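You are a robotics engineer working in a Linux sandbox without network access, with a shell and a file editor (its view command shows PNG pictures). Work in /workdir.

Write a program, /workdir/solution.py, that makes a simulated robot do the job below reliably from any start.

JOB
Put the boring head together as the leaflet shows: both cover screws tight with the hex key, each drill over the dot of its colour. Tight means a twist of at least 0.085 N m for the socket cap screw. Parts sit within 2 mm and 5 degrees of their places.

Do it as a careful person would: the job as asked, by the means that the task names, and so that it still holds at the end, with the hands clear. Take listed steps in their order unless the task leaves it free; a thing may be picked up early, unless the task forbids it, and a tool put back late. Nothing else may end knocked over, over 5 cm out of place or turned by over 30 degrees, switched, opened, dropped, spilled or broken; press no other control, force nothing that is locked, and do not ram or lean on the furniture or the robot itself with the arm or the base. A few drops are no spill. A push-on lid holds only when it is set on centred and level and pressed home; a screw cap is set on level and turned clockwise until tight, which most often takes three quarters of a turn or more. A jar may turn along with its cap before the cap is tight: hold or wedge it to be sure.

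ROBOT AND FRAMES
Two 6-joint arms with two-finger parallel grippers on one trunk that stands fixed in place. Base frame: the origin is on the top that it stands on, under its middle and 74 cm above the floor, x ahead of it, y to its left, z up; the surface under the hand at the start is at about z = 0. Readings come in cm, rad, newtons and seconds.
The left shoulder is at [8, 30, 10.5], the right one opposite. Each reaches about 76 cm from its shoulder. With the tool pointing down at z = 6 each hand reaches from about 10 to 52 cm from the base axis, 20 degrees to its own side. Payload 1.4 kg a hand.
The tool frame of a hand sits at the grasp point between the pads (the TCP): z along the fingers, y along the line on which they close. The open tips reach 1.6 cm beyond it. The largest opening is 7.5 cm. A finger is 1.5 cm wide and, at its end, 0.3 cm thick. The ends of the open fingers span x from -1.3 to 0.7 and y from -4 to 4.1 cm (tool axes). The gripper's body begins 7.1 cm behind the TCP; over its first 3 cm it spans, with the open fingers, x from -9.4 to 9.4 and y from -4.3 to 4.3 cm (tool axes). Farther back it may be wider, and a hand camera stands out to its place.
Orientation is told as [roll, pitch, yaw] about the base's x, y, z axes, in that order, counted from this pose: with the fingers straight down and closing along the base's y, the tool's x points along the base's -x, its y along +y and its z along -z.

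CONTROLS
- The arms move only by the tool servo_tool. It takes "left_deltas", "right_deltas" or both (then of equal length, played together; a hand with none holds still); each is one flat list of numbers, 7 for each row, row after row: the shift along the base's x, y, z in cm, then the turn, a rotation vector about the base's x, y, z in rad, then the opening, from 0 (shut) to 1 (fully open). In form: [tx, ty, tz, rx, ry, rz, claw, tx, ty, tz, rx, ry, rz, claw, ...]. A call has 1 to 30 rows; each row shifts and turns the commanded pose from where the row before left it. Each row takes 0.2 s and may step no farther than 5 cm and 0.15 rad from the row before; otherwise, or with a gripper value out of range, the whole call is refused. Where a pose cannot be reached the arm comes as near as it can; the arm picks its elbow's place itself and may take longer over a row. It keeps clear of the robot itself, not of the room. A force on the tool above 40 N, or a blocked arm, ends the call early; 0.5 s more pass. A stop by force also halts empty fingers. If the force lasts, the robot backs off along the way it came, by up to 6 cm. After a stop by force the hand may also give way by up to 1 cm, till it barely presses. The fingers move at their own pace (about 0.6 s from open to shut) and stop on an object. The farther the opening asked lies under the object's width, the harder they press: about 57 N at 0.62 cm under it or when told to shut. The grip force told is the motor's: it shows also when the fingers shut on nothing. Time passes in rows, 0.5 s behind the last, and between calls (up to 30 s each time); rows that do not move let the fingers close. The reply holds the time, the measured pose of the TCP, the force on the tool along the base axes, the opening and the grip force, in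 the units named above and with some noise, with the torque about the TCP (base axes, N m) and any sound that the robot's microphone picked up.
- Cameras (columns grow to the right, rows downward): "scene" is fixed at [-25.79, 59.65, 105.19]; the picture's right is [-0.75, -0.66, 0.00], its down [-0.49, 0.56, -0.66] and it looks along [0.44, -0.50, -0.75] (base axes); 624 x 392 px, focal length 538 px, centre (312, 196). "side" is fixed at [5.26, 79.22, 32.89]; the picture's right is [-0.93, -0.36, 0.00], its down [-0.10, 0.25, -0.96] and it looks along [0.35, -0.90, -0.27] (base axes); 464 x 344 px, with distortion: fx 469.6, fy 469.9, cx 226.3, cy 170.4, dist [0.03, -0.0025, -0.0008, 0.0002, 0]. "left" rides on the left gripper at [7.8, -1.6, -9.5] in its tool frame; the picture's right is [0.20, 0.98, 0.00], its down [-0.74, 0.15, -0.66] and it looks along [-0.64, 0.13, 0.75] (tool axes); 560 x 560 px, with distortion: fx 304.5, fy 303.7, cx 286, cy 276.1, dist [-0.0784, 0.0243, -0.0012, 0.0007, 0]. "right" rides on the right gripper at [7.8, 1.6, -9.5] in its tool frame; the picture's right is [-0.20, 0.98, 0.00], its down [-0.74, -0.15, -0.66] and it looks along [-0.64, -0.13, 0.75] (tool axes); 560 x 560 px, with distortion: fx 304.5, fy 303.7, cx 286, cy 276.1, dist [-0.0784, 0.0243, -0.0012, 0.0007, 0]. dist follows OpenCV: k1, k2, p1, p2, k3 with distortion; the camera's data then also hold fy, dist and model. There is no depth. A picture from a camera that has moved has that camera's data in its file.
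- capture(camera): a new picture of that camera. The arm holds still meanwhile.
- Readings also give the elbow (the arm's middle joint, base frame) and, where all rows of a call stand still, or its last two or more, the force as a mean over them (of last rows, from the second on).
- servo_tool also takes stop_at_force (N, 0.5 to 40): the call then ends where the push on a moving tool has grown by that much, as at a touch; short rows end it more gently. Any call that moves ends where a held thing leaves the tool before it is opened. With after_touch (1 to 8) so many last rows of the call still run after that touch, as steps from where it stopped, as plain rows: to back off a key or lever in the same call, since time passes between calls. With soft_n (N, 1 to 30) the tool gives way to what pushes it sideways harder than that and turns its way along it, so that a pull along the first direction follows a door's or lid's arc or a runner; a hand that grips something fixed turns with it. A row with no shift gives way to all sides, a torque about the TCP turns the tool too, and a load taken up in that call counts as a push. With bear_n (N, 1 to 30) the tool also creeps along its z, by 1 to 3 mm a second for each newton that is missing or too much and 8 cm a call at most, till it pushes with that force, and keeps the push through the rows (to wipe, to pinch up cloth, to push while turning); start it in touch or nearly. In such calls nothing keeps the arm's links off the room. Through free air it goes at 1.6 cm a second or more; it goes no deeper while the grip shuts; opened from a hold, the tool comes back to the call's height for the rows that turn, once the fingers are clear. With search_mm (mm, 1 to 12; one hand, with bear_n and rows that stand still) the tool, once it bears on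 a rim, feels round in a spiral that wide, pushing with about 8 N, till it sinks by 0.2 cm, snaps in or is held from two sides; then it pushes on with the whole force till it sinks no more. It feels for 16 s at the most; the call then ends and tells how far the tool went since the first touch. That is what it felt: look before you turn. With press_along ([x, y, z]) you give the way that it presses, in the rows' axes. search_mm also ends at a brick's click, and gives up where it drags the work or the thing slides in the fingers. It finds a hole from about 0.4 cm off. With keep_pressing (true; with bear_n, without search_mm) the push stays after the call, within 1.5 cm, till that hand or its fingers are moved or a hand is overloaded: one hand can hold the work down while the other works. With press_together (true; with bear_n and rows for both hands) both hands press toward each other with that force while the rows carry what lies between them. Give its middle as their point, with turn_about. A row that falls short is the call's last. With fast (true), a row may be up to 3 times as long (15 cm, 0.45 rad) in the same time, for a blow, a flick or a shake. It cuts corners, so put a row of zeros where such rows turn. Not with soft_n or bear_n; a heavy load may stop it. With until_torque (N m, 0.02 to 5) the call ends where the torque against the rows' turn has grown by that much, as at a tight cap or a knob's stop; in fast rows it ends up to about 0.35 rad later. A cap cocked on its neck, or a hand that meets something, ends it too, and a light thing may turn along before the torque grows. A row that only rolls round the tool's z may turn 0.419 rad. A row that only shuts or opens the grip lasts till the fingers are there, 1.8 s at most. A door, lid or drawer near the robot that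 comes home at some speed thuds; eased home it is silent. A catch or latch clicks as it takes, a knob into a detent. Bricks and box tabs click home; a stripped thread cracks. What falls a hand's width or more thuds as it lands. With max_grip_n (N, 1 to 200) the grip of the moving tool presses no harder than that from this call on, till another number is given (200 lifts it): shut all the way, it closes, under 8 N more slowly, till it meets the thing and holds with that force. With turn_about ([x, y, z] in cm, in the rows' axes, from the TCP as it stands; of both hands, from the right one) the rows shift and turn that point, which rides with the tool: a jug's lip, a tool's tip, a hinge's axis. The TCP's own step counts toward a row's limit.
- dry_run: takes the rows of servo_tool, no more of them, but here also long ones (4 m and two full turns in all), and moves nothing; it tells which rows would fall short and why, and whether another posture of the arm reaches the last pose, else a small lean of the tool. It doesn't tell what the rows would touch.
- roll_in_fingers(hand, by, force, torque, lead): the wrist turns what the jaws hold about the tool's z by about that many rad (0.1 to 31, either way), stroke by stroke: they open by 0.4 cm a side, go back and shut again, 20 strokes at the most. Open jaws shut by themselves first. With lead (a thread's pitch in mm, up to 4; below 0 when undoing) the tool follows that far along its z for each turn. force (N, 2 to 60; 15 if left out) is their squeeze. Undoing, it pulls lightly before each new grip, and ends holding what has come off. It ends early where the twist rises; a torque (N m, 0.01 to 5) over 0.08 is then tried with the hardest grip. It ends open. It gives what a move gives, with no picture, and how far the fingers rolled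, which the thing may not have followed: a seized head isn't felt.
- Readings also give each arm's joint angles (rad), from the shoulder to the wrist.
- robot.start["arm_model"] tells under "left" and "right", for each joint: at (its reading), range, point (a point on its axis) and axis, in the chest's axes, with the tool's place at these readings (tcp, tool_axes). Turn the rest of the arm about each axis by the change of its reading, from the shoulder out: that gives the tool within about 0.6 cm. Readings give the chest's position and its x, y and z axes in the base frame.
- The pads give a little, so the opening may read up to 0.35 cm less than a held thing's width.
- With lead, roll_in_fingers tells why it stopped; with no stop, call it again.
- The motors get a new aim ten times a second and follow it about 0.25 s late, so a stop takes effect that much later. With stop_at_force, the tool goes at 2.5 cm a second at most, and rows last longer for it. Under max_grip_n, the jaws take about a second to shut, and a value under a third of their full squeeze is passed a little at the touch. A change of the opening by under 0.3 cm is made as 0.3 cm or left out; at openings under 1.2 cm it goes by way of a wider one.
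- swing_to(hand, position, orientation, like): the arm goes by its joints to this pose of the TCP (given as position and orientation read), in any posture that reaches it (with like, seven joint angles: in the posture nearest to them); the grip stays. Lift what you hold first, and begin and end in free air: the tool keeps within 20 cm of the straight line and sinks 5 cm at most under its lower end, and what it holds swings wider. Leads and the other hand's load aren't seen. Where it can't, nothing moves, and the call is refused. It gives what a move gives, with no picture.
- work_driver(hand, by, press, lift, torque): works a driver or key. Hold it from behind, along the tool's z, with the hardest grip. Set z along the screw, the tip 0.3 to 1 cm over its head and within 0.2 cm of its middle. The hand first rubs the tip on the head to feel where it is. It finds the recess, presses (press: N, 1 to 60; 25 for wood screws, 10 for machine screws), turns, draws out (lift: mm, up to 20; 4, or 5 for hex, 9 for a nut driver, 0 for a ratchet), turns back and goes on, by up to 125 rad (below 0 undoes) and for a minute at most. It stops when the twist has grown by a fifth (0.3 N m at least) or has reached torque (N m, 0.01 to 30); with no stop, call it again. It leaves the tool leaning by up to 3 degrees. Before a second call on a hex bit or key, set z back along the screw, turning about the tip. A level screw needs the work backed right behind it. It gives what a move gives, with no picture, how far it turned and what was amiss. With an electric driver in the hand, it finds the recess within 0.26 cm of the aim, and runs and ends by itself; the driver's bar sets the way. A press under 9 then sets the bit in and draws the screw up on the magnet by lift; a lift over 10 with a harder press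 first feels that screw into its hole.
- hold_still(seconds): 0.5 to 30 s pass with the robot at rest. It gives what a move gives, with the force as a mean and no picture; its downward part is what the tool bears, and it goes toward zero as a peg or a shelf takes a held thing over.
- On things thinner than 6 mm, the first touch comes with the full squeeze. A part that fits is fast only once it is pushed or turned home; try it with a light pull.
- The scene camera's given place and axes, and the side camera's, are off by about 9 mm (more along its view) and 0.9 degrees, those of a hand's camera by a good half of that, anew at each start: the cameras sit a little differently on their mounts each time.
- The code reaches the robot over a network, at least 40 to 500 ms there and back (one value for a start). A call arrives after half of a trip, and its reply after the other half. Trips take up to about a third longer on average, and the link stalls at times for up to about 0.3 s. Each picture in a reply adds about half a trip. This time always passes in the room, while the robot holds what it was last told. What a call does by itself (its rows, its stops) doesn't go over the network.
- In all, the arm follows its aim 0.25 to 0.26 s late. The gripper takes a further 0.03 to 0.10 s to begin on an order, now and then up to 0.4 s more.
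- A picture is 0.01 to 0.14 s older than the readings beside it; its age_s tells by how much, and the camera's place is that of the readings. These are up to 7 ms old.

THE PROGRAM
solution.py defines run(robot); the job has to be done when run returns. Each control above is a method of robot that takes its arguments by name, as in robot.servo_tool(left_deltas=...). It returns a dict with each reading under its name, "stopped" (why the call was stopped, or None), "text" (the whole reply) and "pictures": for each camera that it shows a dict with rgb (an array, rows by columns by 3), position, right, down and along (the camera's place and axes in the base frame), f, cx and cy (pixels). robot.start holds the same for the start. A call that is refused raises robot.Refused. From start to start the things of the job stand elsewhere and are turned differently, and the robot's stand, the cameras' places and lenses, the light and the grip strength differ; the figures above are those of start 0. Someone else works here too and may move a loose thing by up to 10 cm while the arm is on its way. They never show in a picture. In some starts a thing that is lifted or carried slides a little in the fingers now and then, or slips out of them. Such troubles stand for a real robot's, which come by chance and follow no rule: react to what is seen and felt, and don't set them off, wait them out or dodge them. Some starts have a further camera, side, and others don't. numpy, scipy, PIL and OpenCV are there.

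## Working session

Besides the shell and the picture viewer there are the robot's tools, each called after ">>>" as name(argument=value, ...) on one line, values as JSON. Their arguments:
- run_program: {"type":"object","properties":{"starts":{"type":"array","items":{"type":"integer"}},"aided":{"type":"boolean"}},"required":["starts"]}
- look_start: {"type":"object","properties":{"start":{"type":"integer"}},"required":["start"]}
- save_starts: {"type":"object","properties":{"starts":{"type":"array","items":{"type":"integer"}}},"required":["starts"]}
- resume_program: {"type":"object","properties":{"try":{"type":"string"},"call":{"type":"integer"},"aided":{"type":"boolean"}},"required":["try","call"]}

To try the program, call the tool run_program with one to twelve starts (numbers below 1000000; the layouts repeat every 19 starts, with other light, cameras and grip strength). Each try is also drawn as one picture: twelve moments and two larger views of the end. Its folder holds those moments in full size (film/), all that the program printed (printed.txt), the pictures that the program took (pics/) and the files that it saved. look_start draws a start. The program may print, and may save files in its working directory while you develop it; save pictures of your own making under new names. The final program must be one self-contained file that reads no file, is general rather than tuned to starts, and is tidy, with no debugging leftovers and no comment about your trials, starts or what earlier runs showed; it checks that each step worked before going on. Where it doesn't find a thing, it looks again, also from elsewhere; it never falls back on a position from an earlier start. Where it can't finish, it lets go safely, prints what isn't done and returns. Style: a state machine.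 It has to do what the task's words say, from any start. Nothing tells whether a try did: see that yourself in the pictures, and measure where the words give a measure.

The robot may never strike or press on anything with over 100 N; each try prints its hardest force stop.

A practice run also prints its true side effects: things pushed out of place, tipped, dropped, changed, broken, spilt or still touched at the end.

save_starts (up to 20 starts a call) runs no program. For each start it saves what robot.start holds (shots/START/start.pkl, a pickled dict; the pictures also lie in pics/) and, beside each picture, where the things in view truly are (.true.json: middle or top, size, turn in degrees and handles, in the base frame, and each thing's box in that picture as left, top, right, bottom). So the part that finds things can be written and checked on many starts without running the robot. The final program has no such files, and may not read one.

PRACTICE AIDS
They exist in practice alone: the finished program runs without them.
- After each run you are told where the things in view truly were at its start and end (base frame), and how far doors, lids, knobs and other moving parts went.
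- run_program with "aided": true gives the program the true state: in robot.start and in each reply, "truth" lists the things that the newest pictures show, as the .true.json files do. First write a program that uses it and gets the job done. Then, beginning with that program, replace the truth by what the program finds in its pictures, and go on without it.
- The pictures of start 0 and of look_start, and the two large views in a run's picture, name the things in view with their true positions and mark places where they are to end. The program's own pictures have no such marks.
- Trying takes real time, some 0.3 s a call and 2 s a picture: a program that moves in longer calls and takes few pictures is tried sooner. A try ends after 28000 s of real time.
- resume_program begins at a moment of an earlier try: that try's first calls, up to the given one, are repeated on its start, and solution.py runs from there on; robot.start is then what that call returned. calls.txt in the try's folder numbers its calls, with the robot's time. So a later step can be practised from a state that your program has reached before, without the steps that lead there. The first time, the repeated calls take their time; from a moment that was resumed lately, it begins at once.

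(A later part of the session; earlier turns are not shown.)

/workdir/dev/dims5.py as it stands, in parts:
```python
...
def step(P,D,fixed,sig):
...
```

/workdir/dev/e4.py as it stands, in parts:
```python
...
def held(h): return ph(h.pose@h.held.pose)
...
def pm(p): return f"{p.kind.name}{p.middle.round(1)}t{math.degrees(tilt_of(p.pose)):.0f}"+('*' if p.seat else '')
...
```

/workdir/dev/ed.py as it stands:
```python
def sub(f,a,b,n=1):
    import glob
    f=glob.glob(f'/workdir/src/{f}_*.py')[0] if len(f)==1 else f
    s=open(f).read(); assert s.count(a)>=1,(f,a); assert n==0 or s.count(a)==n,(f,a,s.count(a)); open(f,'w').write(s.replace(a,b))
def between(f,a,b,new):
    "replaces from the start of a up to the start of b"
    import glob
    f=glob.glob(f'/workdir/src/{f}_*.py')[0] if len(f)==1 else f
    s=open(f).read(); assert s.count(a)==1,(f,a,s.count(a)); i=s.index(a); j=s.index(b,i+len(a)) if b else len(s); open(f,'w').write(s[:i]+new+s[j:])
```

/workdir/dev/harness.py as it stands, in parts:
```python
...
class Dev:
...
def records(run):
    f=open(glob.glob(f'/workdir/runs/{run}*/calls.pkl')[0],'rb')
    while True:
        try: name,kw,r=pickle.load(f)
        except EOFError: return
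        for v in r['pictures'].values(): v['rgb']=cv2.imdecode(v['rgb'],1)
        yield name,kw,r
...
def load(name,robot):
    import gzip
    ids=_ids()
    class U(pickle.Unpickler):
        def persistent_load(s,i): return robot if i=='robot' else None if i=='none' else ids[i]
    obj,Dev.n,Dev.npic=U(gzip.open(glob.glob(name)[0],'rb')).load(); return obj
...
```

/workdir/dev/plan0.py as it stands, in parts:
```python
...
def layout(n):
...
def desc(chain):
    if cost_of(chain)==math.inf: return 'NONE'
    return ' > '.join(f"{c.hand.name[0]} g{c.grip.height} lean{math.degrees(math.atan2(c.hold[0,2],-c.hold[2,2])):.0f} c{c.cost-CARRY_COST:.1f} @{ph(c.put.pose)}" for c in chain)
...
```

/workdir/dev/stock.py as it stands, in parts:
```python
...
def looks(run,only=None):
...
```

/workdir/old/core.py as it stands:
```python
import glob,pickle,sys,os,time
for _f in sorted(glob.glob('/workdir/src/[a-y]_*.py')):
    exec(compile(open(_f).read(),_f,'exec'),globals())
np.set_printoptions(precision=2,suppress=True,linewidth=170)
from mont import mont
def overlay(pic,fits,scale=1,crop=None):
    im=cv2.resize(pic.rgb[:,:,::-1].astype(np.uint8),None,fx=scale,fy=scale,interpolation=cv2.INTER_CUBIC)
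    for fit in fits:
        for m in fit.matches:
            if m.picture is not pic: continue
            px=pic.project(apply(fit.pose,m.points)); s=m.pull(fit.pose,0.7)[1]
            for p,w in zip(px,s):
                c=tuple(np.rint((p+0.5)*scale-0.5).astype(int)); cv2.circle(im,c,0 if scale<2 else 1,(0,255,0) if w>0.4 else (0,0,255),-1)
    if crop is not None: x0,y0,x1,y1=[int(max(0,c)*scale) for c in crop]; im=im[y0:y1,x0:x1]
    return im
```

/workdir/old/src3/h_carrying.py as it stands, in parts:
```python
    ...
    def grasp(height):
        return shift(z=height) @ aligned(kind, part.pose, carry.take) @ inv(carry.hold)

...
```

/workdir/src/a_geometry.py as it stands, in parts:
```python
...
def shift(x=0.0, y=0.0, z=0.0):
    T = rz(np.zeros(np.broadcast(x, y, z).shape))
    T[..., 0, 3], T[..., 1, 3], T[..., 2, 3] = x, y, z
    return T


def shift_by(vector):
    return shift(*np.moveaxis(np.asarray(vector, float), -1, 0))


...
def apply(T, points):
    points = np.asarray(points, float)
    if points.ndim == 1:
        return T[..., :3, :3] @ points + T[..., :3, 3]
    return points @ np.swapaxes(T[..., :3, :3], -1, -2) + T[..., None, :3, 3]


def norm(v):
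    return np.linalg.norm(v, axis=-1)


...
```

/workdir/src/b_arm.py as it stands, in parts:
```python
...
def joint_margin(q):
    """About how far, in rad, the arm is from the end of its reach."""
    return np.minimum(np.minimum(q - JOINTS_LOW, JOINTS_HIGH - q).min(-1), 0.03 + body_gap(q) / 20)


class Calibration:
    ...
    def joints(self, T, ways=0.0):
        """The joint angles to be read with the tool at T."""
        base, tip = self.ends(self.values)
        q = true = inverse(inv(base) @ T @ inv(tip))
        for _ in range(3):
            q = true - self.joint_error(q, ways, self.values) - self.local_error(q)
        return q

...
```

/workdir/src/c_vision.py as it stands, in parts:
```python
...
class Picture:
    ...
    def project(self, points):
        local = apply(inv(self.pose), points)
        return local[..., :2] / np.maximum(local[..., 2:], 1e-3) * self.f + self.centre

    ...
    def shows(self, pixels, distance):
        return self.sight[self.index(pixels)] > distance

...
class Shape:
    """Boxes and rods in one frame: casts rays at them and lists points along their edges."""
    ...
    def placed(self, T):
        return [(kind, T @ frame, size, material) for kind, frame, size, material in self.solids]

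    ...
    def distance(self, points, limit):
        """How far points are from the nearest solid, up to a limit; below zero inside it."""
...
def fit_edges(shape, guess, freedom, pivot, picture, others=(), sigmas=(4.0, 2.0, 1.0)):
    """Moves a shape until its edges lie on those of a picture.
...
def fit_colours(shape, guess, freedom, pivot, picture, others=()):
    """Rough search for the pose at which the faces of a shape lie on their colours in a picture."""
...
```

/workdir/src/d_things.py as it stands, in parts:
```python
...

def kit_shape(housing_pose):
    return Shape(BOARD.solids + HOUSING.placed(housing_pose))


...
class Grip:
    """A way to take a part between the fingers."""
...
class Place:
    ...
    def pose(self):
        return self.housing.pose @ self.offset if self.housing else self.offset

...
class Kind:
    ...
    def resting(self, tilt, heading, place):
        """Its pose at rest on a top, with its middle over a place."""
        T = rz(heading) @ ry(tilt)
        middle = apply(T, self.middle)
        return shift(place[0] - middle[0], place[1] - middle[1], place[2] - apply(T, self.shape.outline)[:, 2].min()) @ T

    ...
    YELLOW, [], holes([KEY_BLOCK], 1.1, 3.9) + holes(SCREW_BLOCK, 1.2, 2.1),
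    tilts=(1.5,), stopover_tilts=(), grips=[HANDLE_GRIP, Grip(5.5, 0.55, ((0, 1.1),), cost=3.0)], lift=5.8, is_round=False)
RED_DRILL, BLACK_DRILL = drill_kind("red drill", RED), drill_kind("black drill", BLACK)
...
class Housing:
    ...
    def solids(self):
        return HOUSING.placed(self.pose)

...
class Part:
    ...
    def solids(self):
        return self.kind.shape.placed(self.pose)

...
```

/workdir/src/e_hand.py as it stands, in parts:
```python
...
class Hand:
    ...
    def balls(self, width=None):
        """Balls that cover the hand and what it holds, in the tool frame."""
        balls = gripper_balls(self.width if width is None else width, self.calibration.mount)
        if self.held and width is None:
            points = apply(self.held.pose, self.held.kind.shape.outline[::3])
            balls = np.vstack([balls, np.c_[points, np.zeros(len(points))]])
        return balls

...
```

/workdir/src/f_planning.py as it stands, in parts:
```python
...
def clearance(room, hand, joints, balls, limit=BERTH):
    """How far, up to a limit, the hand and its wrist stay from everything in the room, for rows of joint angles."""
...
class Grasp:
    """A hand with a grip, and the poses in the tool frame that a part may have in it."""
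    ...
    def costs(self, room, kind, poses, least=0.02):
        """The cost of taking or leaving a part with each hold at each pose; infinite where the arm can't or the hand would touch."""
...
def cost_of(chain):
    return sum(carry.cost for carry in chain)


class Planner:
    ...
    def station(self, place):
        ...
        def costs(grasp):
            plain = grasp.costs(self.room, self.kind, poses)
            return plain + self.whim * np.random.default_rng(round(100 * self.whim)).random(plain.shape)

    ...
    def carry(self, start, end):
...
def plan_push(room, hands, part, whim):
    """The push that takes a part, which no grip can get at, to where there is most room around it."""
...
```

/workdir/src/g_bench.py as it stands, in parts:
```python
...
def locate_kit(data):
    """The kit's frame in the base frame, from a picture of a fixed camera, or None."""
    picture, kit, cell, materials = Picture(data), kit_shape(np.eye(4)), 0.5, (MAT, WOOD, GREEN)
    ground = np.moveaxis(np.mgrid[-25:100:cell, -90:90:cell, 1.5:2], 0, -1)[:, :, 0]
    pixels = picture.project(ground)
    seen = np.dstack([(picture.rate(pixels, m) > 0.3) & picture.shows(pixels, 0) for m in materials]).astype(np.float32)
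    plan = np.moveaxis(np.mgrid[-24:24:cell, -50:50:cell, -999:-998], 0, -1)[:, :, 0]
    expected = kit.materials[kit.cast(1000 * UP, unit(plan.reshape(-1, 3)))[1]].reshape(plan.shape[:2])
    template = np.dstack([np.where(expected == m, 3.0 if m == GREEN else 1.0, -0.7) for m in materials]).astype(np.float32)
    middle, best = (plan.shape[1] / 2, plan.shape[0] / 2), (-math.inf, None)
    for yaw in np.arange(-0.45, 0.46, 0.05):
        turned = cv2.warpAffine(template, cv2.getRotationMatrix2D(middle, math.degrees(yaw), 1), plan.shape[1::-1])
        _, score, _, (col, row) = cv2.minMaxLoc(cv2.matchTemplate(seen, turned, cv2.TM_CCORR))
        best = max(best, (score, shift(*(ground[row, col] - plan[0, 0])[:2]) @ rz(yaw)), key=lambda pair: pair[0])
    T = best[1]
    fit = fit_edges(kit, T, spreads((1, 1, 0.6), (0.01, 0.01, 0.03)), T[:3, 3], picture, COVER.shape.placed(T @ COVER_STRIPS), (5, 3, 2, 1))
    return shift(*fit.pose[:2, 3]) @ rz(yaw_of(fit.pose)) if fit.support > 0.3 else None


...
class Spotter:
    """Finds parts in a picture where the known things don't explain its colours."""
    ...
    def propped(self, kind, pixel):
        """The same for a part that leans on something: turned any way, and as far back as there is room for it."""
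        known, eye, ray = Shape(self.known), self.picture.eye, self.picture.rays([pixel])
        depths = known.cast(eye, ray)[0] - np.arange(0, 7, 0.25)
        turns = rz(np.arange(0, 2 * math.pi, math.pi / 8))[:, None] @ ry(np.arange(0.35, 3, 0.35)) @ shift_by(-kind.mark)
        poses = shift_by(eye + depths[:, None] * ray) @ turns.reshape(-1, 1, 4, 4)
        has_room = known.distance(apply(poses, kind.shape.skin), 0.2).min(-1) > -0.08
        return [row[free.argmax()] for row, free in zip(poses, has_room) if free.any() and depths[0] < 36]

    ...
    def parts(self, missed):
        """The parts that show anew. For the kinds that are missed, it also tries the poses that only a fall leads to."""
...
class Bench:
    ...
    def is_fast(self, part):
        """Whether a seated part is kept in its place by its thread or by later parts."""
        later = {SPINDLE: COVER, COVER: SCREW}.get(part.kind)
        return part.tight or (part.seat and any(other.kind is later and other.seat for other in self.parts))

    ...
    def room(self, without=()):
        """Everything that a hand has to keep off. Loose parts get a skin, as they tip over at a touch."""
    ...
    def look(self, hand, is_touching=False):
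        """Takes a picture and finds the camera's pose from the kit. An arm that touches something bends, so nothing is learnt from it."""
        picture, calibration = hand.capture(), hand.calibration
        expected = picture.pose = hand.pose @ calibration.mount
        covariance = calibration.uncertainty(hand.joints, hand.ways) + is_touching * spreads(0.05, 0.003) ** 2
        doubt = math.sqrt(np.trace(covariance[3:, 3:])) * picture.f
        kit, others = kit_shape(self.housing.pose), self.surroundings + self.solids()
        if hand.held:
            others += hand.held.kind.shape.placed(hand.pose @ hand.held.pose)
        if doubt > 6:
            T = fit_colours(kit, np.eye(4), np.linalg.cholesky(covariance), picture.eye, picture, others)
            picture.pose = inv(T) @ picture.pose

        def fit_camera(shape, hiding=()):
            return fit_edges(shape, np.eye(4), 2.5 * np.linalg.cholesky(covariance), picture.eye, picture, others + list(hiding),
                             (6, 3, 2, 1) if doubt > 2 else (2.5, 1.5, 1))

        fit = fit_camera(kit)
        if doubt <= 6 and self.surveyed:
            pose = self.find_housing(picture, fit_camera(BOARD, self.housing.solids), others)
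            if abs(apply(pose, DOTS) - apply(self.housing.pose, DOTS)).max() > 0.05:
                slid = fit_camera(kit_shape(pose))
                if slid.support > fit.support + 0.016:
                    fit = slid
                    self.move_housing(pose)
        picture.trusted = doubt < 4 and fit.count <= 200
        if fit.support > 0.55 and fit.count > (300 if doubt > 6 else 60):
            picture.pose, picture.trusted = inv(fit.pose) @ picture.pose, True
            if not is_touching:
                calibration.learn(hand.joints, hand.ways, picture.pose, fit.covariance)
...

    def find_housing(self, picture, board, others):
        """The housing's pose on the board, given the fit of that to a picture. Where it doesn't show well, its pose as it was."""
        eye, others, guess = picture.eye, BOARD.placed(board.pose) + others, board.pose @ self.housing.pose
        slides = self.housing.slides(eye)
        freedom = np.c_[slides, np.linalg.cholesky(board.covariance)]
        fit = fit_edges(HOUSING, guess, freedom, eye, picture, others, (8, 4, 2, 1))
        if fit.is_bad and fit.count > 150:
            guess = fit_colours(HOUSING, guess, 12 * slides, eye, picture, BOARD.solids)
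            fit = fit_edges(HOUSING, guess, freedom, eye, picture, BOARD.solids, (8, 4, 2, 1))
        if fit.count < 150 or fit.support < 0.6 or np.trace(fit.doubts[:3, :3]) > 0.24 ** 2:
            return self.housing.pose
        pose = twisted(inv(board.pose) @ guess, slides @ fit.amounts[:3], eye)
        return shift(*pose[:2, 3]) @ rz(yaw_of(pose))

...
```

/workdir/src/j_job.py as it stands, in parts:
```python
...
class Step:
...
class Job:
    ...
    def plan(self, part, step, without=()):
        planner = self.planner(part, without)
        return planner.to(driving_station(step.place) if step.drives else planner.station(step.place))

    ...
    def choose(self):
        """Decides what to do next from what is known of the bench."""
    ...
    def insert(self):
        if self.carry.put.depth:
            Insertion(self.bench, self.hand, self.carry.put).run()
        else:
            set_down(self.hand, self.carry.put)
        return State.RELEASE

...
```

```bash
cd /workdir/dev; cat > /tmp/a.py <<'EOF'
from ed import *
sub('g','''        kit, others = kit_shape(self.housing.pose), self.surroundings + self.solids()
''','''        built_in = [part for part in self.parts if self.is_fast(part) and part.kind is not SCREW]
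        head = Shape(HOUSING.solids + [solid for part in built_in for solid in part.kind.shape.placed(part.seat.offset)])
        kit, others = kit_shape(head, self.housing.pose), self.surroundings + self.solids(built_in)
''')
sub('g','self.find_housing(picture, fit_camera(BOARD, self.housing.solids), others)','self.find_housing(picture, head, fit_camera(BOARD, head.placed(self.housing.pose)), others)')
sub('g','slid = fit_camera(kit_shape(pose))','slid = fit_camera(kit_shape(head, pose))')
sub('g','''    def find_housing(self, picture, board, others):
        """The housing's pose on the board, given the fit of that to a picture. Where it doesn't show well, its pose as it was."""''',
'''    def find_housing(self, picture, head, board, others):
        """The pose of the head, as far as it is built, given the board's fit to a picture. Where it doesn't show well, its pose as it was."""''')
sub('g','fit = fit_edges(HOUSING, guess, freedom, eye, picture, others, (8, 4, 2, 1))','fit = fit_edges(head, guess, freedom, eye, picture, others, (8, 4, 2, 1))')
sub('g','guess = fit_colours(HOUSING, guess, 12 * slides, eye, picture, BOARD.solids)','guess = fit_colours(head, guess, 12 * slides, eye, picture, BOARD.solids)')
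sub('g','fit = fit_edges(HOUSING, guess, freedom, eye, picture, BOARD.solids, (8, 4, 2, 1))','fit = fit_edges(head, guess, freedom, eye, picture, BOARD.solids, (8, 4, 2, 1))')
sub('g','kit_shape(np.eye(4)), 0.5','kit_shape(HOUSING, np.eye(4)), 0.5')
sub('d','''def kit_shape(housing_pose):
    return Shape(BOARD.solids + HOUSING.placed(housing_pose))''','''def kit_shape(head, pose):
    return Shape(BOARD.solids + head.placed(pose))''')
EOF
PYTHONPATH=$PYTHONPATH:. python /tmp/a.py; grep -n kit_shape *.py ../src/*.py | cut -c1-150; cat stock.py; cat plan0.py | head -50; ls ../runs/032_start70 ../runs/032_start70/s | tr '\n' ' '
```

```text
../src/d_things.py:47:def kit_shape(head, pose):
../src/g_bench.py:18:    picture, kit, cell, materials = Picture(data), kit_shape(HOUSING, np.eye(4)), 0.5, (MAT, WOOD, GREEN)
../src/g_bench.py:323:        kit, others = kit_shape(head, self.housing.pose), self.surroundings + self.solids(built_in)
../src/g_bench.py:338:                slid = fit_camera(kit_shape(head, pose))
from e4 import *
Dev.draw=False; Dev.verbose=0
KN={k.name:k for k in KINDS}
def unpack(l,H): return [Part(KN[n],T,seat=None if i is None else H.seats[KN[n]][i],tight=t) for n,T,i,t in l]
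def looks(run,only=None):
    f=open((glob.glob(f'/workdir/runs/{run}*/looks.pkl')+glob.glob(f'/workdir/v/{run}*/looks.pkl'))[0],'rb'); L={}
    while True:
        try: d=pickle.load(f); L[d['n']]=d
        except EOFError: break
    first=min(L)
    for i,(name,kw,r) in enumerate(records(run)):
        if i>max(L): return
        if i in L and name=='capture' and (only is None or L[i]['npic'] in only):
            d=L[i]; p=Picture(r['pictures'][d['hand']],d['tint']); p.pose=d['mount']; hide_behind_gripper(p,d['width']); p.pose=d['pose']; p.trusted=d['trusted']
            H=Housing(); H.pose=d.get('housing',np.eye(4)); d['H']=H; d['around']=d['fixtures']; d['parts']=unpack(d['parts'],H); d['truth']=unpack(d['truth'],H); d['fixtures']=BOARD.solids+H.solids+d['fixtures']
            if d['held']: d['fixtures']=d['fixtures']+KN[d['held'][0]].shape.placed(d['held'][1])
            yield p,d
if __name__=='__main__':
  rows=[]; rnd=np.random.default_rng(0)
  for run in sys.argv[2:]:
    for p,d in looks(run):
        if d['held'] or not p.trusted: continue
        for q in d['parts']:
            if q.kind is COVER and q.seat: continue
            real=any(t.kind is q.kind and norm(t.middle-q.middle)<1.0 for t in d['truth']) or q.kind is KEY
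            oth=d['fixtures']+[s for o in d['parts'] if o is not q for s in o.solids]
            dist=norm(q.middle-p.eye)
            if dist>45: continue
            f=fit_resting(q.kind,q.pose,0.4,d['H'],p,oth,(4,2,1))
            if f.count>=10: rows.append((q.kind.name,'seat' if q.seat else 'real' if real else 'false',f.count,f.support,dist,run,d['npic']))
            if not q.seat and real and f.count>=10:
                a=rnd.uniform(0,6.28); f=fit_resting(q.kind,shift(4*math.cos(a),4*math.sin(a))@q.pose,0.4,d['H'],p,oth,(4,2,1))
                if f.count>=10: rows.append((q.kind.name,'null',f.count,f.support,dist,run,d['npic']))
  pickle.dump(rows,open(sys.argv[1],'wb'))
from harness import *
import json
NAMES={'geared spindle':SPINDLE,'socket cap screw':SCREW,'red dowel drill':RED_DRILL,'black dowel drill':BLACK_DRILL,'brass index pin':PIN,'yellow t-handle hex key':KEY,'gear cover plate':COVER}
def truth_parts(things,org):
    out=[]
    for t in things:
        k=NAMES.get(t['name'])
        if k is None: continue
        c=np.array(t['centre'])-(*org,0)
        if k is COVER: T=shift(*c)@rz(math.radians(t['yaw']+90))@shift(z=-0.4)
        elif k is KEY: T=shift(*c)@rz(math.radians(t['yaw']+90))@shift(z=-4.5)
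        else: T=shift(*c)@rz(math.radians(t['yaw']))@ry(math.radians(t['tilt']))@shift(z=-k.length/2)
        out.append(Part(k,T))
    return out
def layout(n):
    s=pickle.load(open(f'/workdir/shots/{n}/start.pkl','rb'))
    class R: start=s
    org=ORIG.get(n%19,(37.5,5)); b=Bench(R,shift(*org)); b.surveyed=True; things={}
    for f in glob.glob(f'/workdir/shots/{n}/pics/*.true.json'):
        for t in json.load(open(f))['things']: things[(t['name'],tuple(t['centre']))]=t
    b.parts=truth_parts(things.values(),org)
    if not any(p.kind is KEY for p in b.parts): b.parts.append(Part(KEY,KEY.sockets[0].pose))
    for p in b.parts:
        if p.kind is SCREW and tilt_of(p.pose)>1: p.pose=SCREW.resting(1.428,heading_of(p.pose),(*p.middle[:2],BOARD.heights(p.middle[None])[0]))
    return b
def desc(chain):
    if cost_of(chain)==math.inf: return 'NONE'
    return ' > '.join(f"{c.hand.name[0]} g{c.grip.height} lean{math.degrees(math.atan2(c.hold[0,2],-c.hold[2,2])):.0f} c{c.cost-CARRY_COST:.1f} @{ph(c.put.pose)}" for c in chain)
if __name__=='__main__':
  for n in map(int,sys.argv[1:]):
    b=layout(n); print('LAYOUT',n,ORIG.get(n,(37.5,5)),[k.name for k in KINDS if b.lacks(k)]); t=time.time()
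    b.redness=np.array([1,-1,1,-1,1,-1.]); j=Job(None); j.bench=b; j.looks=100
    def begin(part,chain,drives=False,o=j.begin):
        if len(chain)>1 or cost_of(chain)>CARRY_COST+2 or part.kind is not j.step.kind or part.kind is KEY: print('  ',f'{time.time()-t:.0f}s',j.step.kind.name,':',part.kind.name,ph(part.pose),desc(chain))
        return o(part,chain,drives)
    j.begin=begin
    for it in range(60):
        s=j.choose()
        if s in (State.SEARCH,State.GIVE_UP):
            print('   STUCK',j.step,[ph(p.pose) for p in b.loose(j.step.kind)])
            if j.step.kind is KEY: break
            c=b.loose(j.step.kind)
            if c: b.parts.remove(c[0])
            p=Part(j.step.kind,j.step.place.pose); p.update(p.pose,10,b.housing); b.parts.append(p); continue
        if s in (State.FINISH,State.DUMP,State.INSPECT,State.NUDGE): print('  ',s); break
        h=j.hand
        if s is State.TAKE: b.parts.remove(j.part); h.held=Part(j.part.kind,j.carry.hold); h.grip=j.carry.grip
        if j.when_held is State.APPROACH: b.seated(j.step.place).tight=True; continue
        p=Part(h.held.kind,j.carry.put.pose); p.update(p.pose,10,b.housing); b.parts.append(p); h.held=None
    print(f'  {time.time()-t:.0f}s')
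../runs/032_start70: calls.pkl calls.txt film film.png log.txt looks.pkl ov pics printed.txt s solution.py  ../runs/032_start70/s: 1.pkl 109.pkl 11.pkl 115.pkl 118.pkl 1254.pkl 1280.pkl 1283.pkl 1286.pkl 1289.pkl 1292.pkl 1296.pkl 1300.pkl 1325.pkl 1329.pkl 1332.pkl 1335.pkl 1338.pkl 1341.pkl 1345.pkl 1368.pkl 1403.pkl 1430.pkl 145.pkl 1460.pkl 1487.pkl 15.pkl 1530.pkl 1534.pkl 1537.pkl 1540.pkl 1543.pkl 1546.pkl 1549.pkl 1553.pkl 1556.pkl 1560.pkl 1563.pkl 1566.pkl 1569.pkl 1572.pkl 1575.pkl 1579.pkl 1583.pkl 1586.pkl 1589.pkl 1592.pkl 1595.pkl 1598.pkl 1601.pkl 1605.pkl 1608.pkl 1611.pkl 1614.pkl 1617.pkl 1620.pkl 1624.pkl 1627.pkl 1630.pkl 1633.pkl 1636.pkl 1640.pkl 1644.pkl 1647.pkl 165.pkl 1650.pkl 1653.pkl 1656.pkl 1659.pkl 1662.pkl 1665.pkl 1668.pkl 1671.pkl 1675.pkl 1677.pkl 1680.pkl 1684.pkl 1687.pkl 1690.pkl 1693.pkl 1696.pkl 1700.pkl 1704.pkl 1707.pkl 1710.pkl 1713.pkl 1716.pkl 1719.pkl 1722.pkl 1725.pkl 1729.pkl 1732.pkl 1735.pkl 1738.pkl 1742.pkl 1746.pkl 1750.pkl 1753.pkl 1756.pkl 1759.pkl 1762.pkl 1765.pkl 1769.pkl 1772.pkl 1776.pkl 1779.pkl 1782.pkl 1785.pkl 1788.pkl 1792.pkl 1795.pkl 1799.pkl 1802.pkl 1805.pkl 1808.pkl 1811.pkl 1814.pkl 1817.pkl 1820.pkl 1823.pkl 19.pkl 209.pkl 22.pkl 227.pkl 25.pkl 251.pkl 28.pkl 285.pkl 297.pkl 308.pkl 31.pkl 325.pkl 35.pkl 352.pkl 371.pkl 38.pkl 392.pkl 397.pkl 411.pkl 433.pkl 5.pkl 61.pkl 732.pkl 755.pkl 8.pkl 86.pkl 924.pkl 
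```

```bash
cd /workdir/dev; for r in 70 75 78; do echo == $r; grep -n -i "key" ../runs/032_start$r/log.txt | cut -c1-170 | tail -14; done; python - <<'EOF'
import sys; sys.path.insert(0,'.')
from harness import *
for r in (70,78,75):
    last=None
    for n,k,rep in records(f'032_start{r}'):
        t=rep.get('truth')
        if t and n=='capture':
            if isinstance(t,dict): t=t.get('things',t)
            for x in t:
                if 'key' in x.get('name','') and 'block' not in x['name']: last=x
    print(r,last)
EOF
```

```text
== 70
17:#35 p10 54s   stock  +black drill[ -3.  -27.4   4. ]t0(err [-0.02  0.   -0.05] true t0) +key[ 10.4 -27.    5.6]t2(FALSE?)
187:#397 p100 500s PLAN tighten the screw at y = -11.2 cm in the head | key[ 10.5 -27.    5.6]t0 r g8.2 lean-11 c2.4 @[0.26 -11.10 4.00] t0.0 h0
193:#411 p104 519s PLAN tighten the screw at y = -11.2 cm in the head | held key r g8.2 lean1 c1.2 @[-10.00 1.00 1.20] t0.0 h0 > l g8.2 lean-11 c0.1 @[0.26 -11.10 4.00] t
209:#433 p108 541s PLAN tighten the screw at y = -11.2 cm in the head | key[-11.    0.7   5.6]t14 l g8.2 lean-11 c0.5 @[0.26 -11.10 4.00] t0.0 h0
350:#729 p146 928s TROUBLE stroke the key does not drive the screw home
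352:#732 p147 930s PLAN tighten the screw at y = -11.2 cm in the head | held key l g8.2 lean1 c0.3 @[-10.00 1.00 1.20] t0.0 h0 > l g8.2 lean-11 c0.3 @[0.26 -11.10 4.00] t
368:#755 p151 952s PLAN tighten the screw at y = -11.2 cm in the head | key[-10.    1.    5.7]t0 l g8.2 lean-11 c0.3 @[0.26 -11.10 4.00] t0.0 h0
451:#924 p174 1199s PLAN tighten the screw at y = 11.2 cm in the head | held key l g8.2 lean-12 c0.0 @[0.05 11.30 4.00] t0.0 h0
== 75
693:#1357 p224 1628s   push key[-20.4 -25.8   1. ]t88 left [-22.08 -25.81 2.37] t154.2 h-45 [5.08 2.1  0.  ] -2.470604487437667
703:#1376 p227 1650s   stock  +key[-20.4 -26.2   0.6]t89(no truth)
704:#1379 p228 1653s   push key[-20.4 -25.9   0.9]t88 left [-22.26 -24.79 2.31] t154.2 h-45 [ 5.08 -2.1   0.  ] -2.3583819770295147
716:#1394 p230 1667s   stock  +key[-20.5 -25.8   0.3]t78(no truth)
717:#1394 p230 1667s   push key[-20.5 -25.8   0.3]t78 left [-22.19 -25.86 2.28] t154.2 h-45 [5.08 2.1  0.  ] -1.484588914437101
727:#1414 p233 1688s   stock  +key[-20.4 -26.3   0.5]t89(no truth)
728:#1417 p234 1691s   push key[-20.4 -26.1   0.7]t89 left [-22.31 -25.04 2.51] t154.2 h-45 [ 5.08 -2.1   0.  ] -1.5143647991788276
739:#1437 p237 1712s   stock  +key[-20.4 -26.2   0.6]t89(no truth)
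740:#1440 p238 1716s   push key[-20.4 -26.    0.8]t89 left [-22.11 -26.06 2.07] t154.2 h-45 [5.08 2.1  0.  ] -2.1149666643428833
751:#1458 p241 1736s   stock  +key[-20.4 -26.3   0.6]t89(no truth)
752:#1461 p242 1740s   push key[-20.4 -26.1   0.7]t89 left [-22.29 -25.00 2.52] t154.2 h-45 [ 5.08 -2.1   0.  ] -0.8714527502717229
763:#1482 p245 1762s   stock  +key[-20.4 -26.2   0.6]t89(no truth)
764:#1485 p246 1766s   push key[-20.4 -26.1   0.7]t89 left [-22.29 -24.99 2.53] t154.2 h-45 [ 5.08 -2.1   0.  ] -1.865552125693125
775:#1500 p248 1780s   stock  +key[-20.5 -25.9   0.7]t84(no truth)
== 78
12:#22 p6 36s   stock  +key[ 10.5 -27.    5.6]t1(no truth)
243:#495 p112 710s PLAN tighten the screw at y = -11.2 cm in the head | key[ 10.5 -27.    5.6]t0 r g8.2 lean-11 c0.7 @[0.00 -11.20 4.00] t0.0 h0
318:#651 p134 956s PLAN tighten the screw at y = 11.2 cm in the head | held key r g8.2 lean-11 c0.2 @[-10.00 1.00 1.20] t0.0 h0 > l g8.2 lean-11 c0.1 @[0.00 11.20 4.00] t
363:#709 p142 1011s PLAN tighten the screw at y = 11.2 cm in the head | key[-10.    1.9   5.6]t13 l g8.2 lean-11 c0.3 @[0.00 11.20 4.00] t0.0 h0
576:#1154 p200 1595s TROUBLE stroke the key does not drive the screw home
578:#1157 p201 1597s PLAN tighten the screw at y = 11.2 cm in the head | held key l g8.2 lean-26 c0.0 @[0.00 11.20 4.00] t0.0 h0
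674:#1356 p228 1817s TROUBLE stroke the key does not drive the screw home
70 {'name': 'yellow t-handle hex key', 'centre': [17.5, 23.8, 2.5], 'size': [7.2, 1.6, 9.0], 'yaw': -1.0, 'tilt': 58, 'foot_top_z': [-2.9, 8.0]}
78 {'name': 'yellow t-handle hex key', 'centre': [22.7, 27.5, 2.5], 'size': [7.2, 1.6, 9.0], 'yaw': -1.0, 'tilt': 58, 'foot_top_z': [-2.9, 8.0]}
75 None
```

```bash
cd /workdir/dev; cat > /tmp/a.py <<'EOF'
from ed import *
sub('g','''        turns = rz(np.arange(0, 2 * math.pi, math.pi / 8))[:, None] @ ry(np.arange(0.35, 3, 0.35)) @ shift_by(-kind.mark)
        poses = shift_by(eye + depths[:, None] * ray) @ turns.reshape(-1, 1, 4, 4)
''','''        turns = rz(np.arange(0, 2 * math.pi, math.pi / 8))[:, None] @ ry(np.arange(0.35, 3, 0.35))
        spins = rz(np.array([0] if kind.is_round else [0, math.pi / 2]))[:, None, None]
        poses = shift_by(eye + depths[:, None] * ray) @ (turns @ spins).reshape(-1, 1, 4, 4) @ shift_by(-kind.mark)
''')
EOF
PYTHONPATH=$PYTHONPATH:. python /tmp/a.py; cat > /tmp/b.py <<'EOF'
from stock import *
for run,first in (('032_start70',205),('032_start78',229)):
    k=0
    for p,d in looks(run,range(first,first+26)):
        if d['held'] or not p.trusted: continue
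        tgt=np.array((-15,13.8,2.5) if '70' in run else (-14.8,22.5,2.5))
        if not p.shows(p.project(tgt[None]),FAR/2)[0]: continue
        t=time.time()
        f=Spotter(p,d['H'],d['fixtures'],[s for q in d['parts'] if q.kind is not KEY for s in q.solids]).parts([KEY])
        print(run,d['npic'],f'{norm(tgt-p.eye):.0f}',[pm(q)+f' y{q.pose[2,1]:.2f}' for q in f],f'{time.time()-t:.1f}s')
EOF
grep -n "DUMP" ../runs/032_start7[08]/log.txt; PYTHONPATH=$PYTHONPATH:. python /tmp/b.py
```

```text
../runs/032_start70/log.txt:145:#297 p73 370s DUMP
../runs/032_start70/log.txt:627:#1254 p217 1617s DUMP
../runs/032_start78/log.txt:173:#330 p76 498s DUMP
../runs/032_start78/log.txt:676:#1359 p229 1819s DUMP
032_start70 218 17 ['key[-15.2  13.7   2.7]t57 y0.84'] 1.1s
032_start70 219 28 ['key[-15.2  13.7   2.6]t58 y0.84'] 1.0s
032_start70 220 29 ['key[-15.5  13.6   3. ]t58 y0.85'] 1.1s
032_start70 221 26 ['key[-15.1  13.7   2.3]t57 y0.84'] 1.0s
032_start78 230 17 ['key[-14.9  22.5   2.7]t57 y0.83'] 1.0s
032_start78 231 26 ['key[-14.9  22.5   2.4]t57 y0.84'] 0.9s
032_start78 232 32 [] 0.7s
032_start78 241 31 [] 0.8s
032_start78 246 53 [] 0.0s
032_start78 247 31 [] 0.7s
032_start78 252 28 ['key[-14.9  22.5   2.6]t58 y0.84'] 1.0s
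```

```bash
cd /workdir/dev; sed -n 135,150p ../runs/032_start70/log.txt | cut -c1-220; sed -n 165,178p ../runs/032_start78/log.txt | cut -c1-220; cat > /tmp/b.py <<'EOF'
from plan0 import *
rnd=np.random.default_rng(1)
for n in (13,0):
  b=layout(n); j=Job(None); j.bench=b
  b.parts=[p for p in b.parts if p.kind in (RED_DRILL,BLACK_DRILL,PIN)]
  for kind in (SPINDLE,COVER,SCREW):
    for s in b.housing.seats[kind]: b.parts.append(Part(kind,s.pose,seat=s))
  for mode in 'AB':
    for k in range(6):
        while True:
            T=rz(rnd.uniform(0,6.28))@ry(1.5 if mode=='A' else 1.15)@rz(0 if mode=='A' else math.pi/2)
            m=apply(T,KEY.middle); T=shift(rnd.uniform(-13,-4)-m[0],rnd.uniform(-25,20)-m[1],MAT_TOP-apply(T,KEY.shape.outline)[:,2].min())@T
            if Shape([s for s in b.room().solids if s[2].max()<30]).distance(apply(T,KEY.shape.skin),1).min()>0.3: break
        p=Part(KEY,T); b.parts.append(p); t=time.time()
        c=j.plan(p,Step(KEY,KEY.sockets[0])); 
        s=''
        if cost_of(c)==math.inf:
            pu=plan_push(b.room([p]),b.hands,p,0); s=f'push {pu.cost:.1f} {pu.way}'
        print(n,mode,ph(T),desc(c),s,f'{time.time()-t:.0f}s'); b.parts.remove(p)
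EOF
PYTHONPATH=$PYTHONPATH:. python /tmp/b.py
```

```text
#278 p69 345s     touch [ 0.17 -0.01  5.24] [0.15 -0.02 5.28] t0.6 h162 F[-7.1  2.6 -3.6] T[ 0.03 -0.05  0.02] w5.34
#279 p69 346s     touch [0.07 0.04 4.48] [0.08 -0.02 4.55] t0.5 h150 F[-5.4  1.7 -2. ] T[0.11 0.06 0.  ] w5.38
#280 p69 347s     touch [0.07 0.04 3.75] [0.07 0.00 4.17] t0.4 h156 F[ 3.4 -5.  10.1] T[0.31 0.36 0.02] w5.34
#281 p69 348s     touch [0.07 0.04 3.37] [0.03 0.02 4.07] t0.6 h144 F[ 2.9 -3.5 18. ] T[0.3  0.68 0.01] w5.34
#282 p69 349s     touch [0.07 0.04 3.87] [0.07 -0.02 4.16] t0.6 h144 F[-3.7  1.2  1.8] T[ 0.    0.12 -0.01] w5.34
#282 p69 349s RELEASE
#285 p70 352s   stock  =cover[-0.   0.   4.4]t0*(FALSE?)
#285 p70 352s PLAN put the screw into its place at y = -11.2 cm in the head | screw[ 11.8 -20.5   1.3]t80 l g1.7 lean38 c3.6 @[0.00 -11.20 4.00] t0.0 h0
#285 p70 352s TAKE
#297 p73 370s   held True firm s0.84 n13 slid s0.85 [-0.02 -0.02 -0.01] [-0.  0. -0.] [11.80 -21.15 4.49] t80.0 h88 (FALSE?)
#297 p73 370s DUMP
#308 p74 383s   stock  +screw[-9.1 12.7  1.3]t80(FALSE?)
#308 p74 383s PLAN put the screw into its place at y = -11.2 cm in the head | screw[-9.1 12.7  1.3]t80 l g1.7 lean75 c1.9 @[-12.28 -13.09 1.16] t80.2 h135 > r g1.7 lean-60 c3.0 @[0.00 -11.20 4.00] t0.0 h0
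#308 p74 383s TAKE
#317 p77 396s   held True firm s0.81 n17 slid s0.83 [-0.05  0.   -0.03] [0.  0.2 0. ] [-8.05 12.73 4.63] t79.6 h-178 (FALSE?)
#319 p78 399s   held True firm s0.83 n15 slid s0.84 [-0.01 -0.   -0.01] [0.  0.2 0. ] [-12.35 -13.12 4.93] t80.4 h135 (FALSE?)
#311 p71 462s     touch [-0.1   4.9   1.79] [-0.11 4.74 2.08] t0.7 h96 F[-5.7  3.   3.2] T[0.06 0.08 0.03] w1.50
#311 p71 462s RELEASE
#314 p72 465s   stock  -spindle[-6.5  4.4  2.4]t101 =spindle[-0.   4.8  4.7]t1*(err [-0.03  0.05  0.01] true t0)
#314 p72 465s SEARCH
#317 p73 468s   stock  +spindle[-6.3  4.4  2.6]t94(err [-0.14  0.13  0.28] true t96)
#317 p73 468s PLAN put the spindle into its place at y = 8.0 cm in the head | spindle[-6.3  4.4  2.6]t94 r g3.9 lean90 c4.4 @[-14.26 -17.11 1.30] t44.7 h-45 > r g3.9 lean-37 c0.7 @[0.00 8.00 2.08] t0.0 h0
#317 p73 468s TAKE
#330 p76 498s   held True firm s0.43 n76 slid s0.67 [-0.15  0.02 -0.32] [-0.   4.1 -0.3] [-8.72 4.98 5.94] t97.1 h-15 (err [ 0.06 -0.07  0.12] true t96)
#330 p76 498s DUMP
#348 p77 518s   stock  +spindle[-12.2 -16.4   2.4]t102(err [-0.07 -0.01  0.16] true t102)
#348 p77 518s PLAN put the spindle into its place at y = 8.0 cm in the head | spindle[-12.2 -16.4   2.4]t102 l g3.9 lean-82 c1.3 @[-9.26 12.89 1.30] t44.7 h-45 > l g3.9 lean-37 c0.5 @[0.00 8.00 2.08] t0.0 h0
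#348 p77 518s TAKE
#360 p80 546s   held True firm s0.70 n168 slid s0.70 [ 0.01 -0.01  0.02] [-0.  -0.4  0.3] [-9.43 -16.21 6.02] t101.6 h-178 (err [ 0.04 -0.01  0.1 ] true t102)
#363 p81 552s   held True firm s0.68 n155 slid s0.68 [ 0.01 -0.01  0.  ] [-0.   0.   0.1] [-9.33 12.88 4.84] t44.9 h-45 (err [-0.14  0.09 -0.02] true t45)
13 A [0.03 -18.19 1.17] t85.9 h-176 NONE push -5.5 [-1.85 -0.77  0.  ] 1s
13 A [-10.80 14.22 1.17] t85.9 h100 NONE push -4.2 [-0.77  1.85  0.  ] 1s
13 A [-6.91 15.26 1.17] t85.9 h-147 NONE push -3.9 [-2.31  0.96  0.  ] 1s
13 A [-13.89 9.30 1.17] t85.9 h69 NONE push -3.8 [-1.41 -1.41  0.  ] 1s
13 A [-12.26 -0.38 1.17] t85.9 h99 NONE push -2.1 [-2.47  2.47  0.  ] 1s
13 A [-14.62 16.07 1.17] t85.9 h-61 NONE push -3.9 [0. 3. 0.] 1s
13 B [-11.73 -14.27 1.13] t65.9 h59 NONE push -3.5 [-2.1  -5.08  0.  ] 0s
13 B [-6.47 -1.54 1.13] t65.9 h-99 NONE push -4.1 [ 0.77 -1.85  0.  ] 1s
13 B [-5.87 -19.61 1.13] t65.9 h123 NONE push -5.4 [-1.41  1.41  0.  ] 1s
13 B [-14.92 -13.33 1.13] t65.9 h-2 NONE push -4.0 [-1.41 -1.41  0.  ] 1s
13 B [-14.36 7.52 1.13] t65.9 h26 NONE push -3.6 [-1.41  1.41  0.  ] 1s
13 B [-14.34 -14.84 1.13] t65.9 h39 NONE push -4.0 [-0.  -2.5  0. ] 1s
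0 A [-6.83 -17.37 1.17] t85.9 h-112 NONE push -5.3 [-0.77 -1.85  0.  ] 1s
0 A [-6.61 -19.36 1.17] t85.9 h176 NONE push -4.7 [1.41 1.41 0.  ] 1s
0 A [-13.76 -10.72 1.17] t85.9 h-13 NONE push -4.2 [-2.47 -2.47  0.  ] 1s
0 A [-11.18 -18.71 1.17] t85.9 h68 NONE push -4.2 [-2.12 -2.12  0.  ] 1s
0 A [-7.82 13.16 1.17] t85.9 h111 NONE push -4.5 [-2.31  0.96  0.  ] 1s
0 A [-5.17 -27.29 1.17] t85.9 h137 NONE push -4.6 [-2.31 -0.96  0.  ] 1s
0 B [-8.96 -11.48 1.13] t65.9 h-91 NONE push -5.9 [ 1.77 -1.77  0.  ] 1s
0 B [-16.24 -9.02 1.13] t65.9 h-34 NONE push -4.8 [ 2.12 -2.12  0.  ] 0s
0 B [-14.75 13.25 1.13] t65.9 h-1 NONE push -4.0 [-1.41 -1.41  0.  ] 1s
0 B [-5.78 -4.88 1.13] t65.9 h161 NONE push -1.9 [-1.77  1.77  0.  ] 1s
0 B [-5.00 -17.69 1.13] t65.9 h103 NONE push -4.8 [-0.  -2.5  0. ] 1s
0 B [-15.33 4.49 1.13] t65.9 h12 NONE push -2.1 [-1.91  4.62  0.  ] 1s
```

```bash
cd /workdir/dev; cat > /tmp/a.py <<'EOF'
from ed import *
sub('d','''    tilts=(1.5,), stopover_tilts=(), grips=[HANDLE_GRIP, Grip(5.5, 0.55, ((0, 1.1),), cost=3.0)], lift=5.8, is_round=False)''',
'''    tilts=(1.5,), stopover_tilts=(), lift=5.8, is_round=False,
    grips=[HANDLE_GRIP, Grip(8.2, 1.35, ((0, 0.6),), CROSSWISE, spare=2.0, cost=3.0), Grip(4.4, 0.55, SCREW_PADS, cost=3.0)])''')
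EOF
PYTHONPATH=$PYTHONPATH:. python /tmp/a.py;  PYTHONPATH=$PYTHONPATH:. python /tmp/b.py | cut -c1-200; cat > /tmp/c.py <<'EOF'
from e4 import *
for s in ('032_start70/s/297.pkl','032_start78/s/330.pkl'):
    j=load('/workdir/runs/'+s,None); Dev.out='/tmp'; print(j.choose())
EOF
PYTHONPATH=$PYTHONPATH:. python /tmp/c.py
```

```text
13 A [0.03 -18.19 1.17] t85.9 h-176 NONE push -5.5 [-1.85 -0.77  0.  ] 1s
13 A [-10.80 14.22 1.17] t85.9 h100 NONE push -4.2 [-0.77  1.85  0.  ] 1s
13 A [-6.91 15.26 1.17] t85.9 h-147 NONE push -3.9 [-2.31  0.96  0.  ] 1s
13 A [-13.89 9.30 1.17] t85.9 h69 NONE push -3.8 [-1.41 -1.41  0.  ] 1s
13 A [-12.26 -0.38 1.17] t85.9 h99 NONE push -2.1 [-2.47  2.47  0.  ] 1s
13 A [-14.62 16.07 1.17] t85.9 h-61 NONE push -3.9 [0. 3. 0.] 1s
13 B [-11.73 -14.27 1.13] t65.9 h59 l g8.2 lean-60 c5.0 @[10.50 -27.00 1.10] t0.0 h0  1s
13 B [-6.47 -1.54 1.13] t65.9 h-99 r g8.2 lean30 c4.0 @[10.50 -27.00 1.10] t0.0 h0  1s
13 B [-5.87 -19.61 1.13] t65.9 h123 r g8.2 lean-52 c4.5 @[10.50 -27.00 1.10] t0.0 h0  1s
13 B [-14.92 -13.33 1.13] t65.9 h-2 l g8.2 lean-67 c4.7 @[10.50 -27.00 1.10] t0.0 h0  1s
13 B [-14.36 7.52 1.13] t65.9 h26 l g8.2 lean-52 c4.1 @[10.50 -27.00 1.10] t0.0 h0  1s
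13 B [-14.34 -14.84 1.13] t65.9 h39 l g8.2 lean-60 c4.5 @[10.50 -27.00 1.10] t0.0 h0  1s
0 A [-6.83 -17.37 1.17] t85.9 h-112 NONE push -5.3 [-0.77 -1.85  0.  ] 1s
0 A [-6.61 -19.36 1.17] t85.9 h176 NONE push -4.7 [1.41 1.41 0.  ] 1s
0 A [-13.76 -10.72 1.17] t85.9 h-13 NONE push -4.2 [-2.47 -2.47  0.  ] 1s
0 A [-11.18 -18.71 1.17] t85.9 h68 NONE push -4.2 [-2.12 -2.12  0.  ] 1s
0 A [-7.82 13.16 1.17] t85.9 h111 NONE push -4.5 [-2.31  0.96  0.  ] 1s
0 A [-5.17 -27.29 1.17] t85.9 h137 NONE push -4.6 [-2.31 -0.96  0.  ] 1s
0 B [-8.96 -11.48 1.13] t65.9 h-91 r g8.2 lean23 c6.5 @[10.50 -27.00 1.10] t0.0 h0  1s
0 B [-16.24 -9.02 1.13] t65.9 h-34 r g8.2 lean-60 c4.2 @[-10.00 5.50 1.20] t0.0 h0 > r g8.2 lean-11 c0.9 @[10.50 -27.00 1.10] t0.0 h0  1s
0 B [-14.75 13.25 1.13] t65.9 h-1 l g8.2 lean-60 c4.2 @[-10.00 5.50 1.20] t0.0 h0 > r g8.2 lean-11 c1.0 @[10.50 -27.00 1.10] t0.0 h0  1s
0 B [-5.78 -4.88 1.13] t65.9 h161 r g8.2 lean23 c6.4 @[10.50 -27.00 1.10] t0.0 h0  1s
0 B [-5.00 -17.69 1.13] t65.9 h103 r g8.2 lean-45 c3.9 @[10.50 -27.00 1.10] t0.0 h0 > r g8.2 lean-11 c0.9 @[10.50 -27.00 1.10] t0.0 h0  1s
0 B [-15.33 4.49 1.13] t65.9 h12 r g8.2 lean-67 c4.5 @[-10.00 5.50 1.20] t0.0 h0 > r g8.2 lean-11 c0.9 @[10.50 -27.00 1.10] t0.0 h0  1s
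State.DUMP
#330 p76 0s PLAN put the spindle into its place at y = 8.0 cm in the head | held spindle r g3.9 lean86 c0.7 @[-14.26 -17.11 1.30] t44.7 h-45 > r g3.9 lean-37 c0.7 @[0.00 8.00 2.08] t0.0 h0
State.BRING
```

```bash
cd /workdir/dev; cat > /tmp/c.py <<'EOF'
from e4 import *
from plan0 import layout
j=load('/workdir/runs/032_start70/s/297.pkl',None); Dev.out='/tmp'
b=j.bench; h=b.holder; print(h.name,h.width,h.grip.opening,ph(h.held.pose),h.held.pose[:3,:3]); print(j.carry.hold)
room=b.room(); pl=j.step.place; poses=SCREW.spins(pl.pose)
tools=poses@inv(h.held.pose); q=h.calibration.joints(tools)
print(joint_margin(q)); print(clearance(room,h,q,h.balls(h.grip.opening),0.6))
tools=poses@inv(j.carry.hold); q=h.calibration.joints(tools)
print(clearance(room,h,q,h.balls(h.grip.opening),0.6))
b=layout(0); b.parts=[]; room=b.room(); h=b.hands[1]
T=KEY.resting(1.5,1.57,(-9,-22,MAT_TOP))
for height in (4.4,3.8,5.0):
  for pad in ((0,1.25),(0.3,1.35),(-0.3,1.35)):
    g=Grip(height,0.55,(pad,)); G=Grasp(h,g,g.holds)
    a=G.costs(room,KEY,KEY.spins(T)).min(1); c=np.min([G.costs(room,KEY,KEY.spins(KEY.sockets[1].pose@rz(y))).min(1) for y in np.arange(0,3.1,0.5)],0)
    print(height,pad,np.degrees(LEANS)[np.isfinite(a)],np.degrees(LEANS)[np.isfinite(c)])
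EOF
PYTHONPATH=$PYTHONPATH:. python /tmp/c.py
```

```text
left 0.86 2.2 [-0.74 -0.02 2.50] t143.0 h-0 [[-0.8  0.   0.6]
 [ 0.   1.  -0. ]
 [-0.6 -0.  -0.8]]
None
[-0.58 -0.51 -0.05  0.26  0.49  0.15 -0.21 -0.55 -0.89 -0.96 -0.63 -0.29  0.06  0.4   0.36  0.06 -0.29 -0.55 -0.61 -0.64 -0.66 -0.66 -0.65 -0.62]
[-0.72 -0.09 -0.03 -0.38 -0.82 -1.61 -1.64 -1.59 -0.83 -0.31 -0.03 -0.03 -0.03 -0.03 -0.03 -0.27 -1.45 -1.02 -0.54 -0.93 -1.09 -1.01 -1.07 -0.73]Traceback (most recent call last):
    m, n = a.shape[-2:]
    ^^^^
ValueError: not enough values to unpack (expected 2, got 0)

During handling of the above exception, another exception occurred:

Traceback (most recent call last):
  File "/tmp/c.py", line 8, in <module>
    tools=poses@inv(j.carry.hold); q=h.calibration.joints(tools)
                ~~~^^^^^^^^^^^^^^
  File "/workdir/src/a_geometry.py", line 63, in inv
    return np.linalg.inv(T)
           ~~~~~~~~~~~~~^^^
numpy.linalg.LinAlgError: 0-dimensional array given. Array must be at least two-dimensional
```

```bash
cd /workdir/dev; cat > /tmp/a.py <<'EOF'
from ed import *
sub('f','plain = grasp.costs(self.room, self.kind, poses)','plain = grasp.costs(self.room, self.kind, poses, -0.07 if grasp.is_made else 0.02)')
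EOF
PYTHONPATH=$PYTHONPATH:. python /tmp/a.py; cat > /tmp/c.py <<'EOF'
from e4 import *
from plan0 import layout
j=load('/workdir/runs/032_start70/s/297.pkl',None); Dev.out='/tmp'; print(j.choose())
b=layout(0); b.parts=[]; room=b.room(); h=b.hands[1]
for hd in (1.57,0,3.14):
 T=KEY.resting(1.5,hd,(-9,-22,MAT_TOP))
 for height in (4.4,3.8,5.0):
  for pad in ((0,1.25),(0.3,1.35)):
    g=Grip(height,0.55,(pad,)); G=Grasp(h,g,g.holds)
    a=G.costs(room,KEY,KEY.spins(T)).min(1); c=np.min([G.costs(room,KEY,KEY.spins(KEY.sockets[1].pose@rz(y))).min(1) for y in np.arange(0,3.1,0.5)],0)
    print(hd,height,pad,np.degrees(LEANS)[np.isfinite(a)],np.degrees(LEANS)[np.isfinite(c)])
EOF
PYTHONPATH=$PYTHONPATH:. python /tmp/c.py
```

```text
#297 p73 0s PLAN put the screw into its place at y = -11.2 cm in the head | held screw l g1.7 lean37 c2.3 @[0.00 -11.20 4.00] t0.0 h0
State.BRING
1.57 4.4 (0, 1.25) [-105.   -97.5  -90.   -82.5  -75.   -67.5   75.    82.5   90.    97.5  105. ] []
1.57 4.4 (0.3, 1.35) [-105.   -97.5  -90.   -82.5  -75.   -67.5  -60.   -52.5   75.    82.5   90.    97.5  105. ] []
1.57 3.8 (0, 1.25) [-105.   -97.5  -90.   -82.5  -75.   -67.5   67.5   75.    82.5   90.    97.5] []
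1.57 3.8 (0.3, 1.35) [-105.   -97.5  -90.   -82.5  -75.   -67.5  -60.   -52.5   67.5   75.    82.5   90.    97.5  105. ] []
1.57 5.0 (0, 1.25) [-105.   -97.5  -90.   -82.5  -75.   -67.5  -60.    75.    82.5   90.    97.5  105. ] []
1.57 5.0 (0.3, 1.35) [-105.   -97.5  -90.   -82.5  -75.   -67.5  -60.    75.    82.5   90.    97.5  105. ] []
0 4.4 (0, 1.25) [ 75.   82.5  90.   97.5 105. ] []
0 4.4 (0.3, 1.35) [ 75.   82.5  90.   97.5 105. ] []
0 3.8 (0, 1.25) [67.5 75.  82.5 90.  97.5] []
0 3.8 (0.3, 1.35) [ 67.5  75.   82.5  90.   97.5 105. ] []
0 5.0 (0, 1.25) [ 75.   82.5  90.   97.5 105. ] []
0 5.0 (0.3, 1.35) [ 75.   82.5  90.   97.5 105. ] []
3.14 4.4 (0, 1.25) [-105.   -97.5  -90.   -82.5  -75.   -67.5] []
3.14 4.4 (0.3, 1.35) [-105.   -97.5  -90.   -82.5  -75.   -67.5  -60. ] []
3.14 3.8 (0, 1.25) [-105.   -97.5  -90.   -82.5  -75.   -67.5] []
3.14 3.8 (0.3, 1.35) [-105.   -97.5  -90.   -82.5  -75.   -67.5  -60.   -52.5] []
3.14 5.0 (0, 1.25) [-105.   -97.5  -90.   -82.5  -75.   -67.5  -60. ] []
3.14 5.0 (0.3, 1.35) [-105.   -97.5  -90.   -82.5  -75.   -67.5  -60. ] []
```

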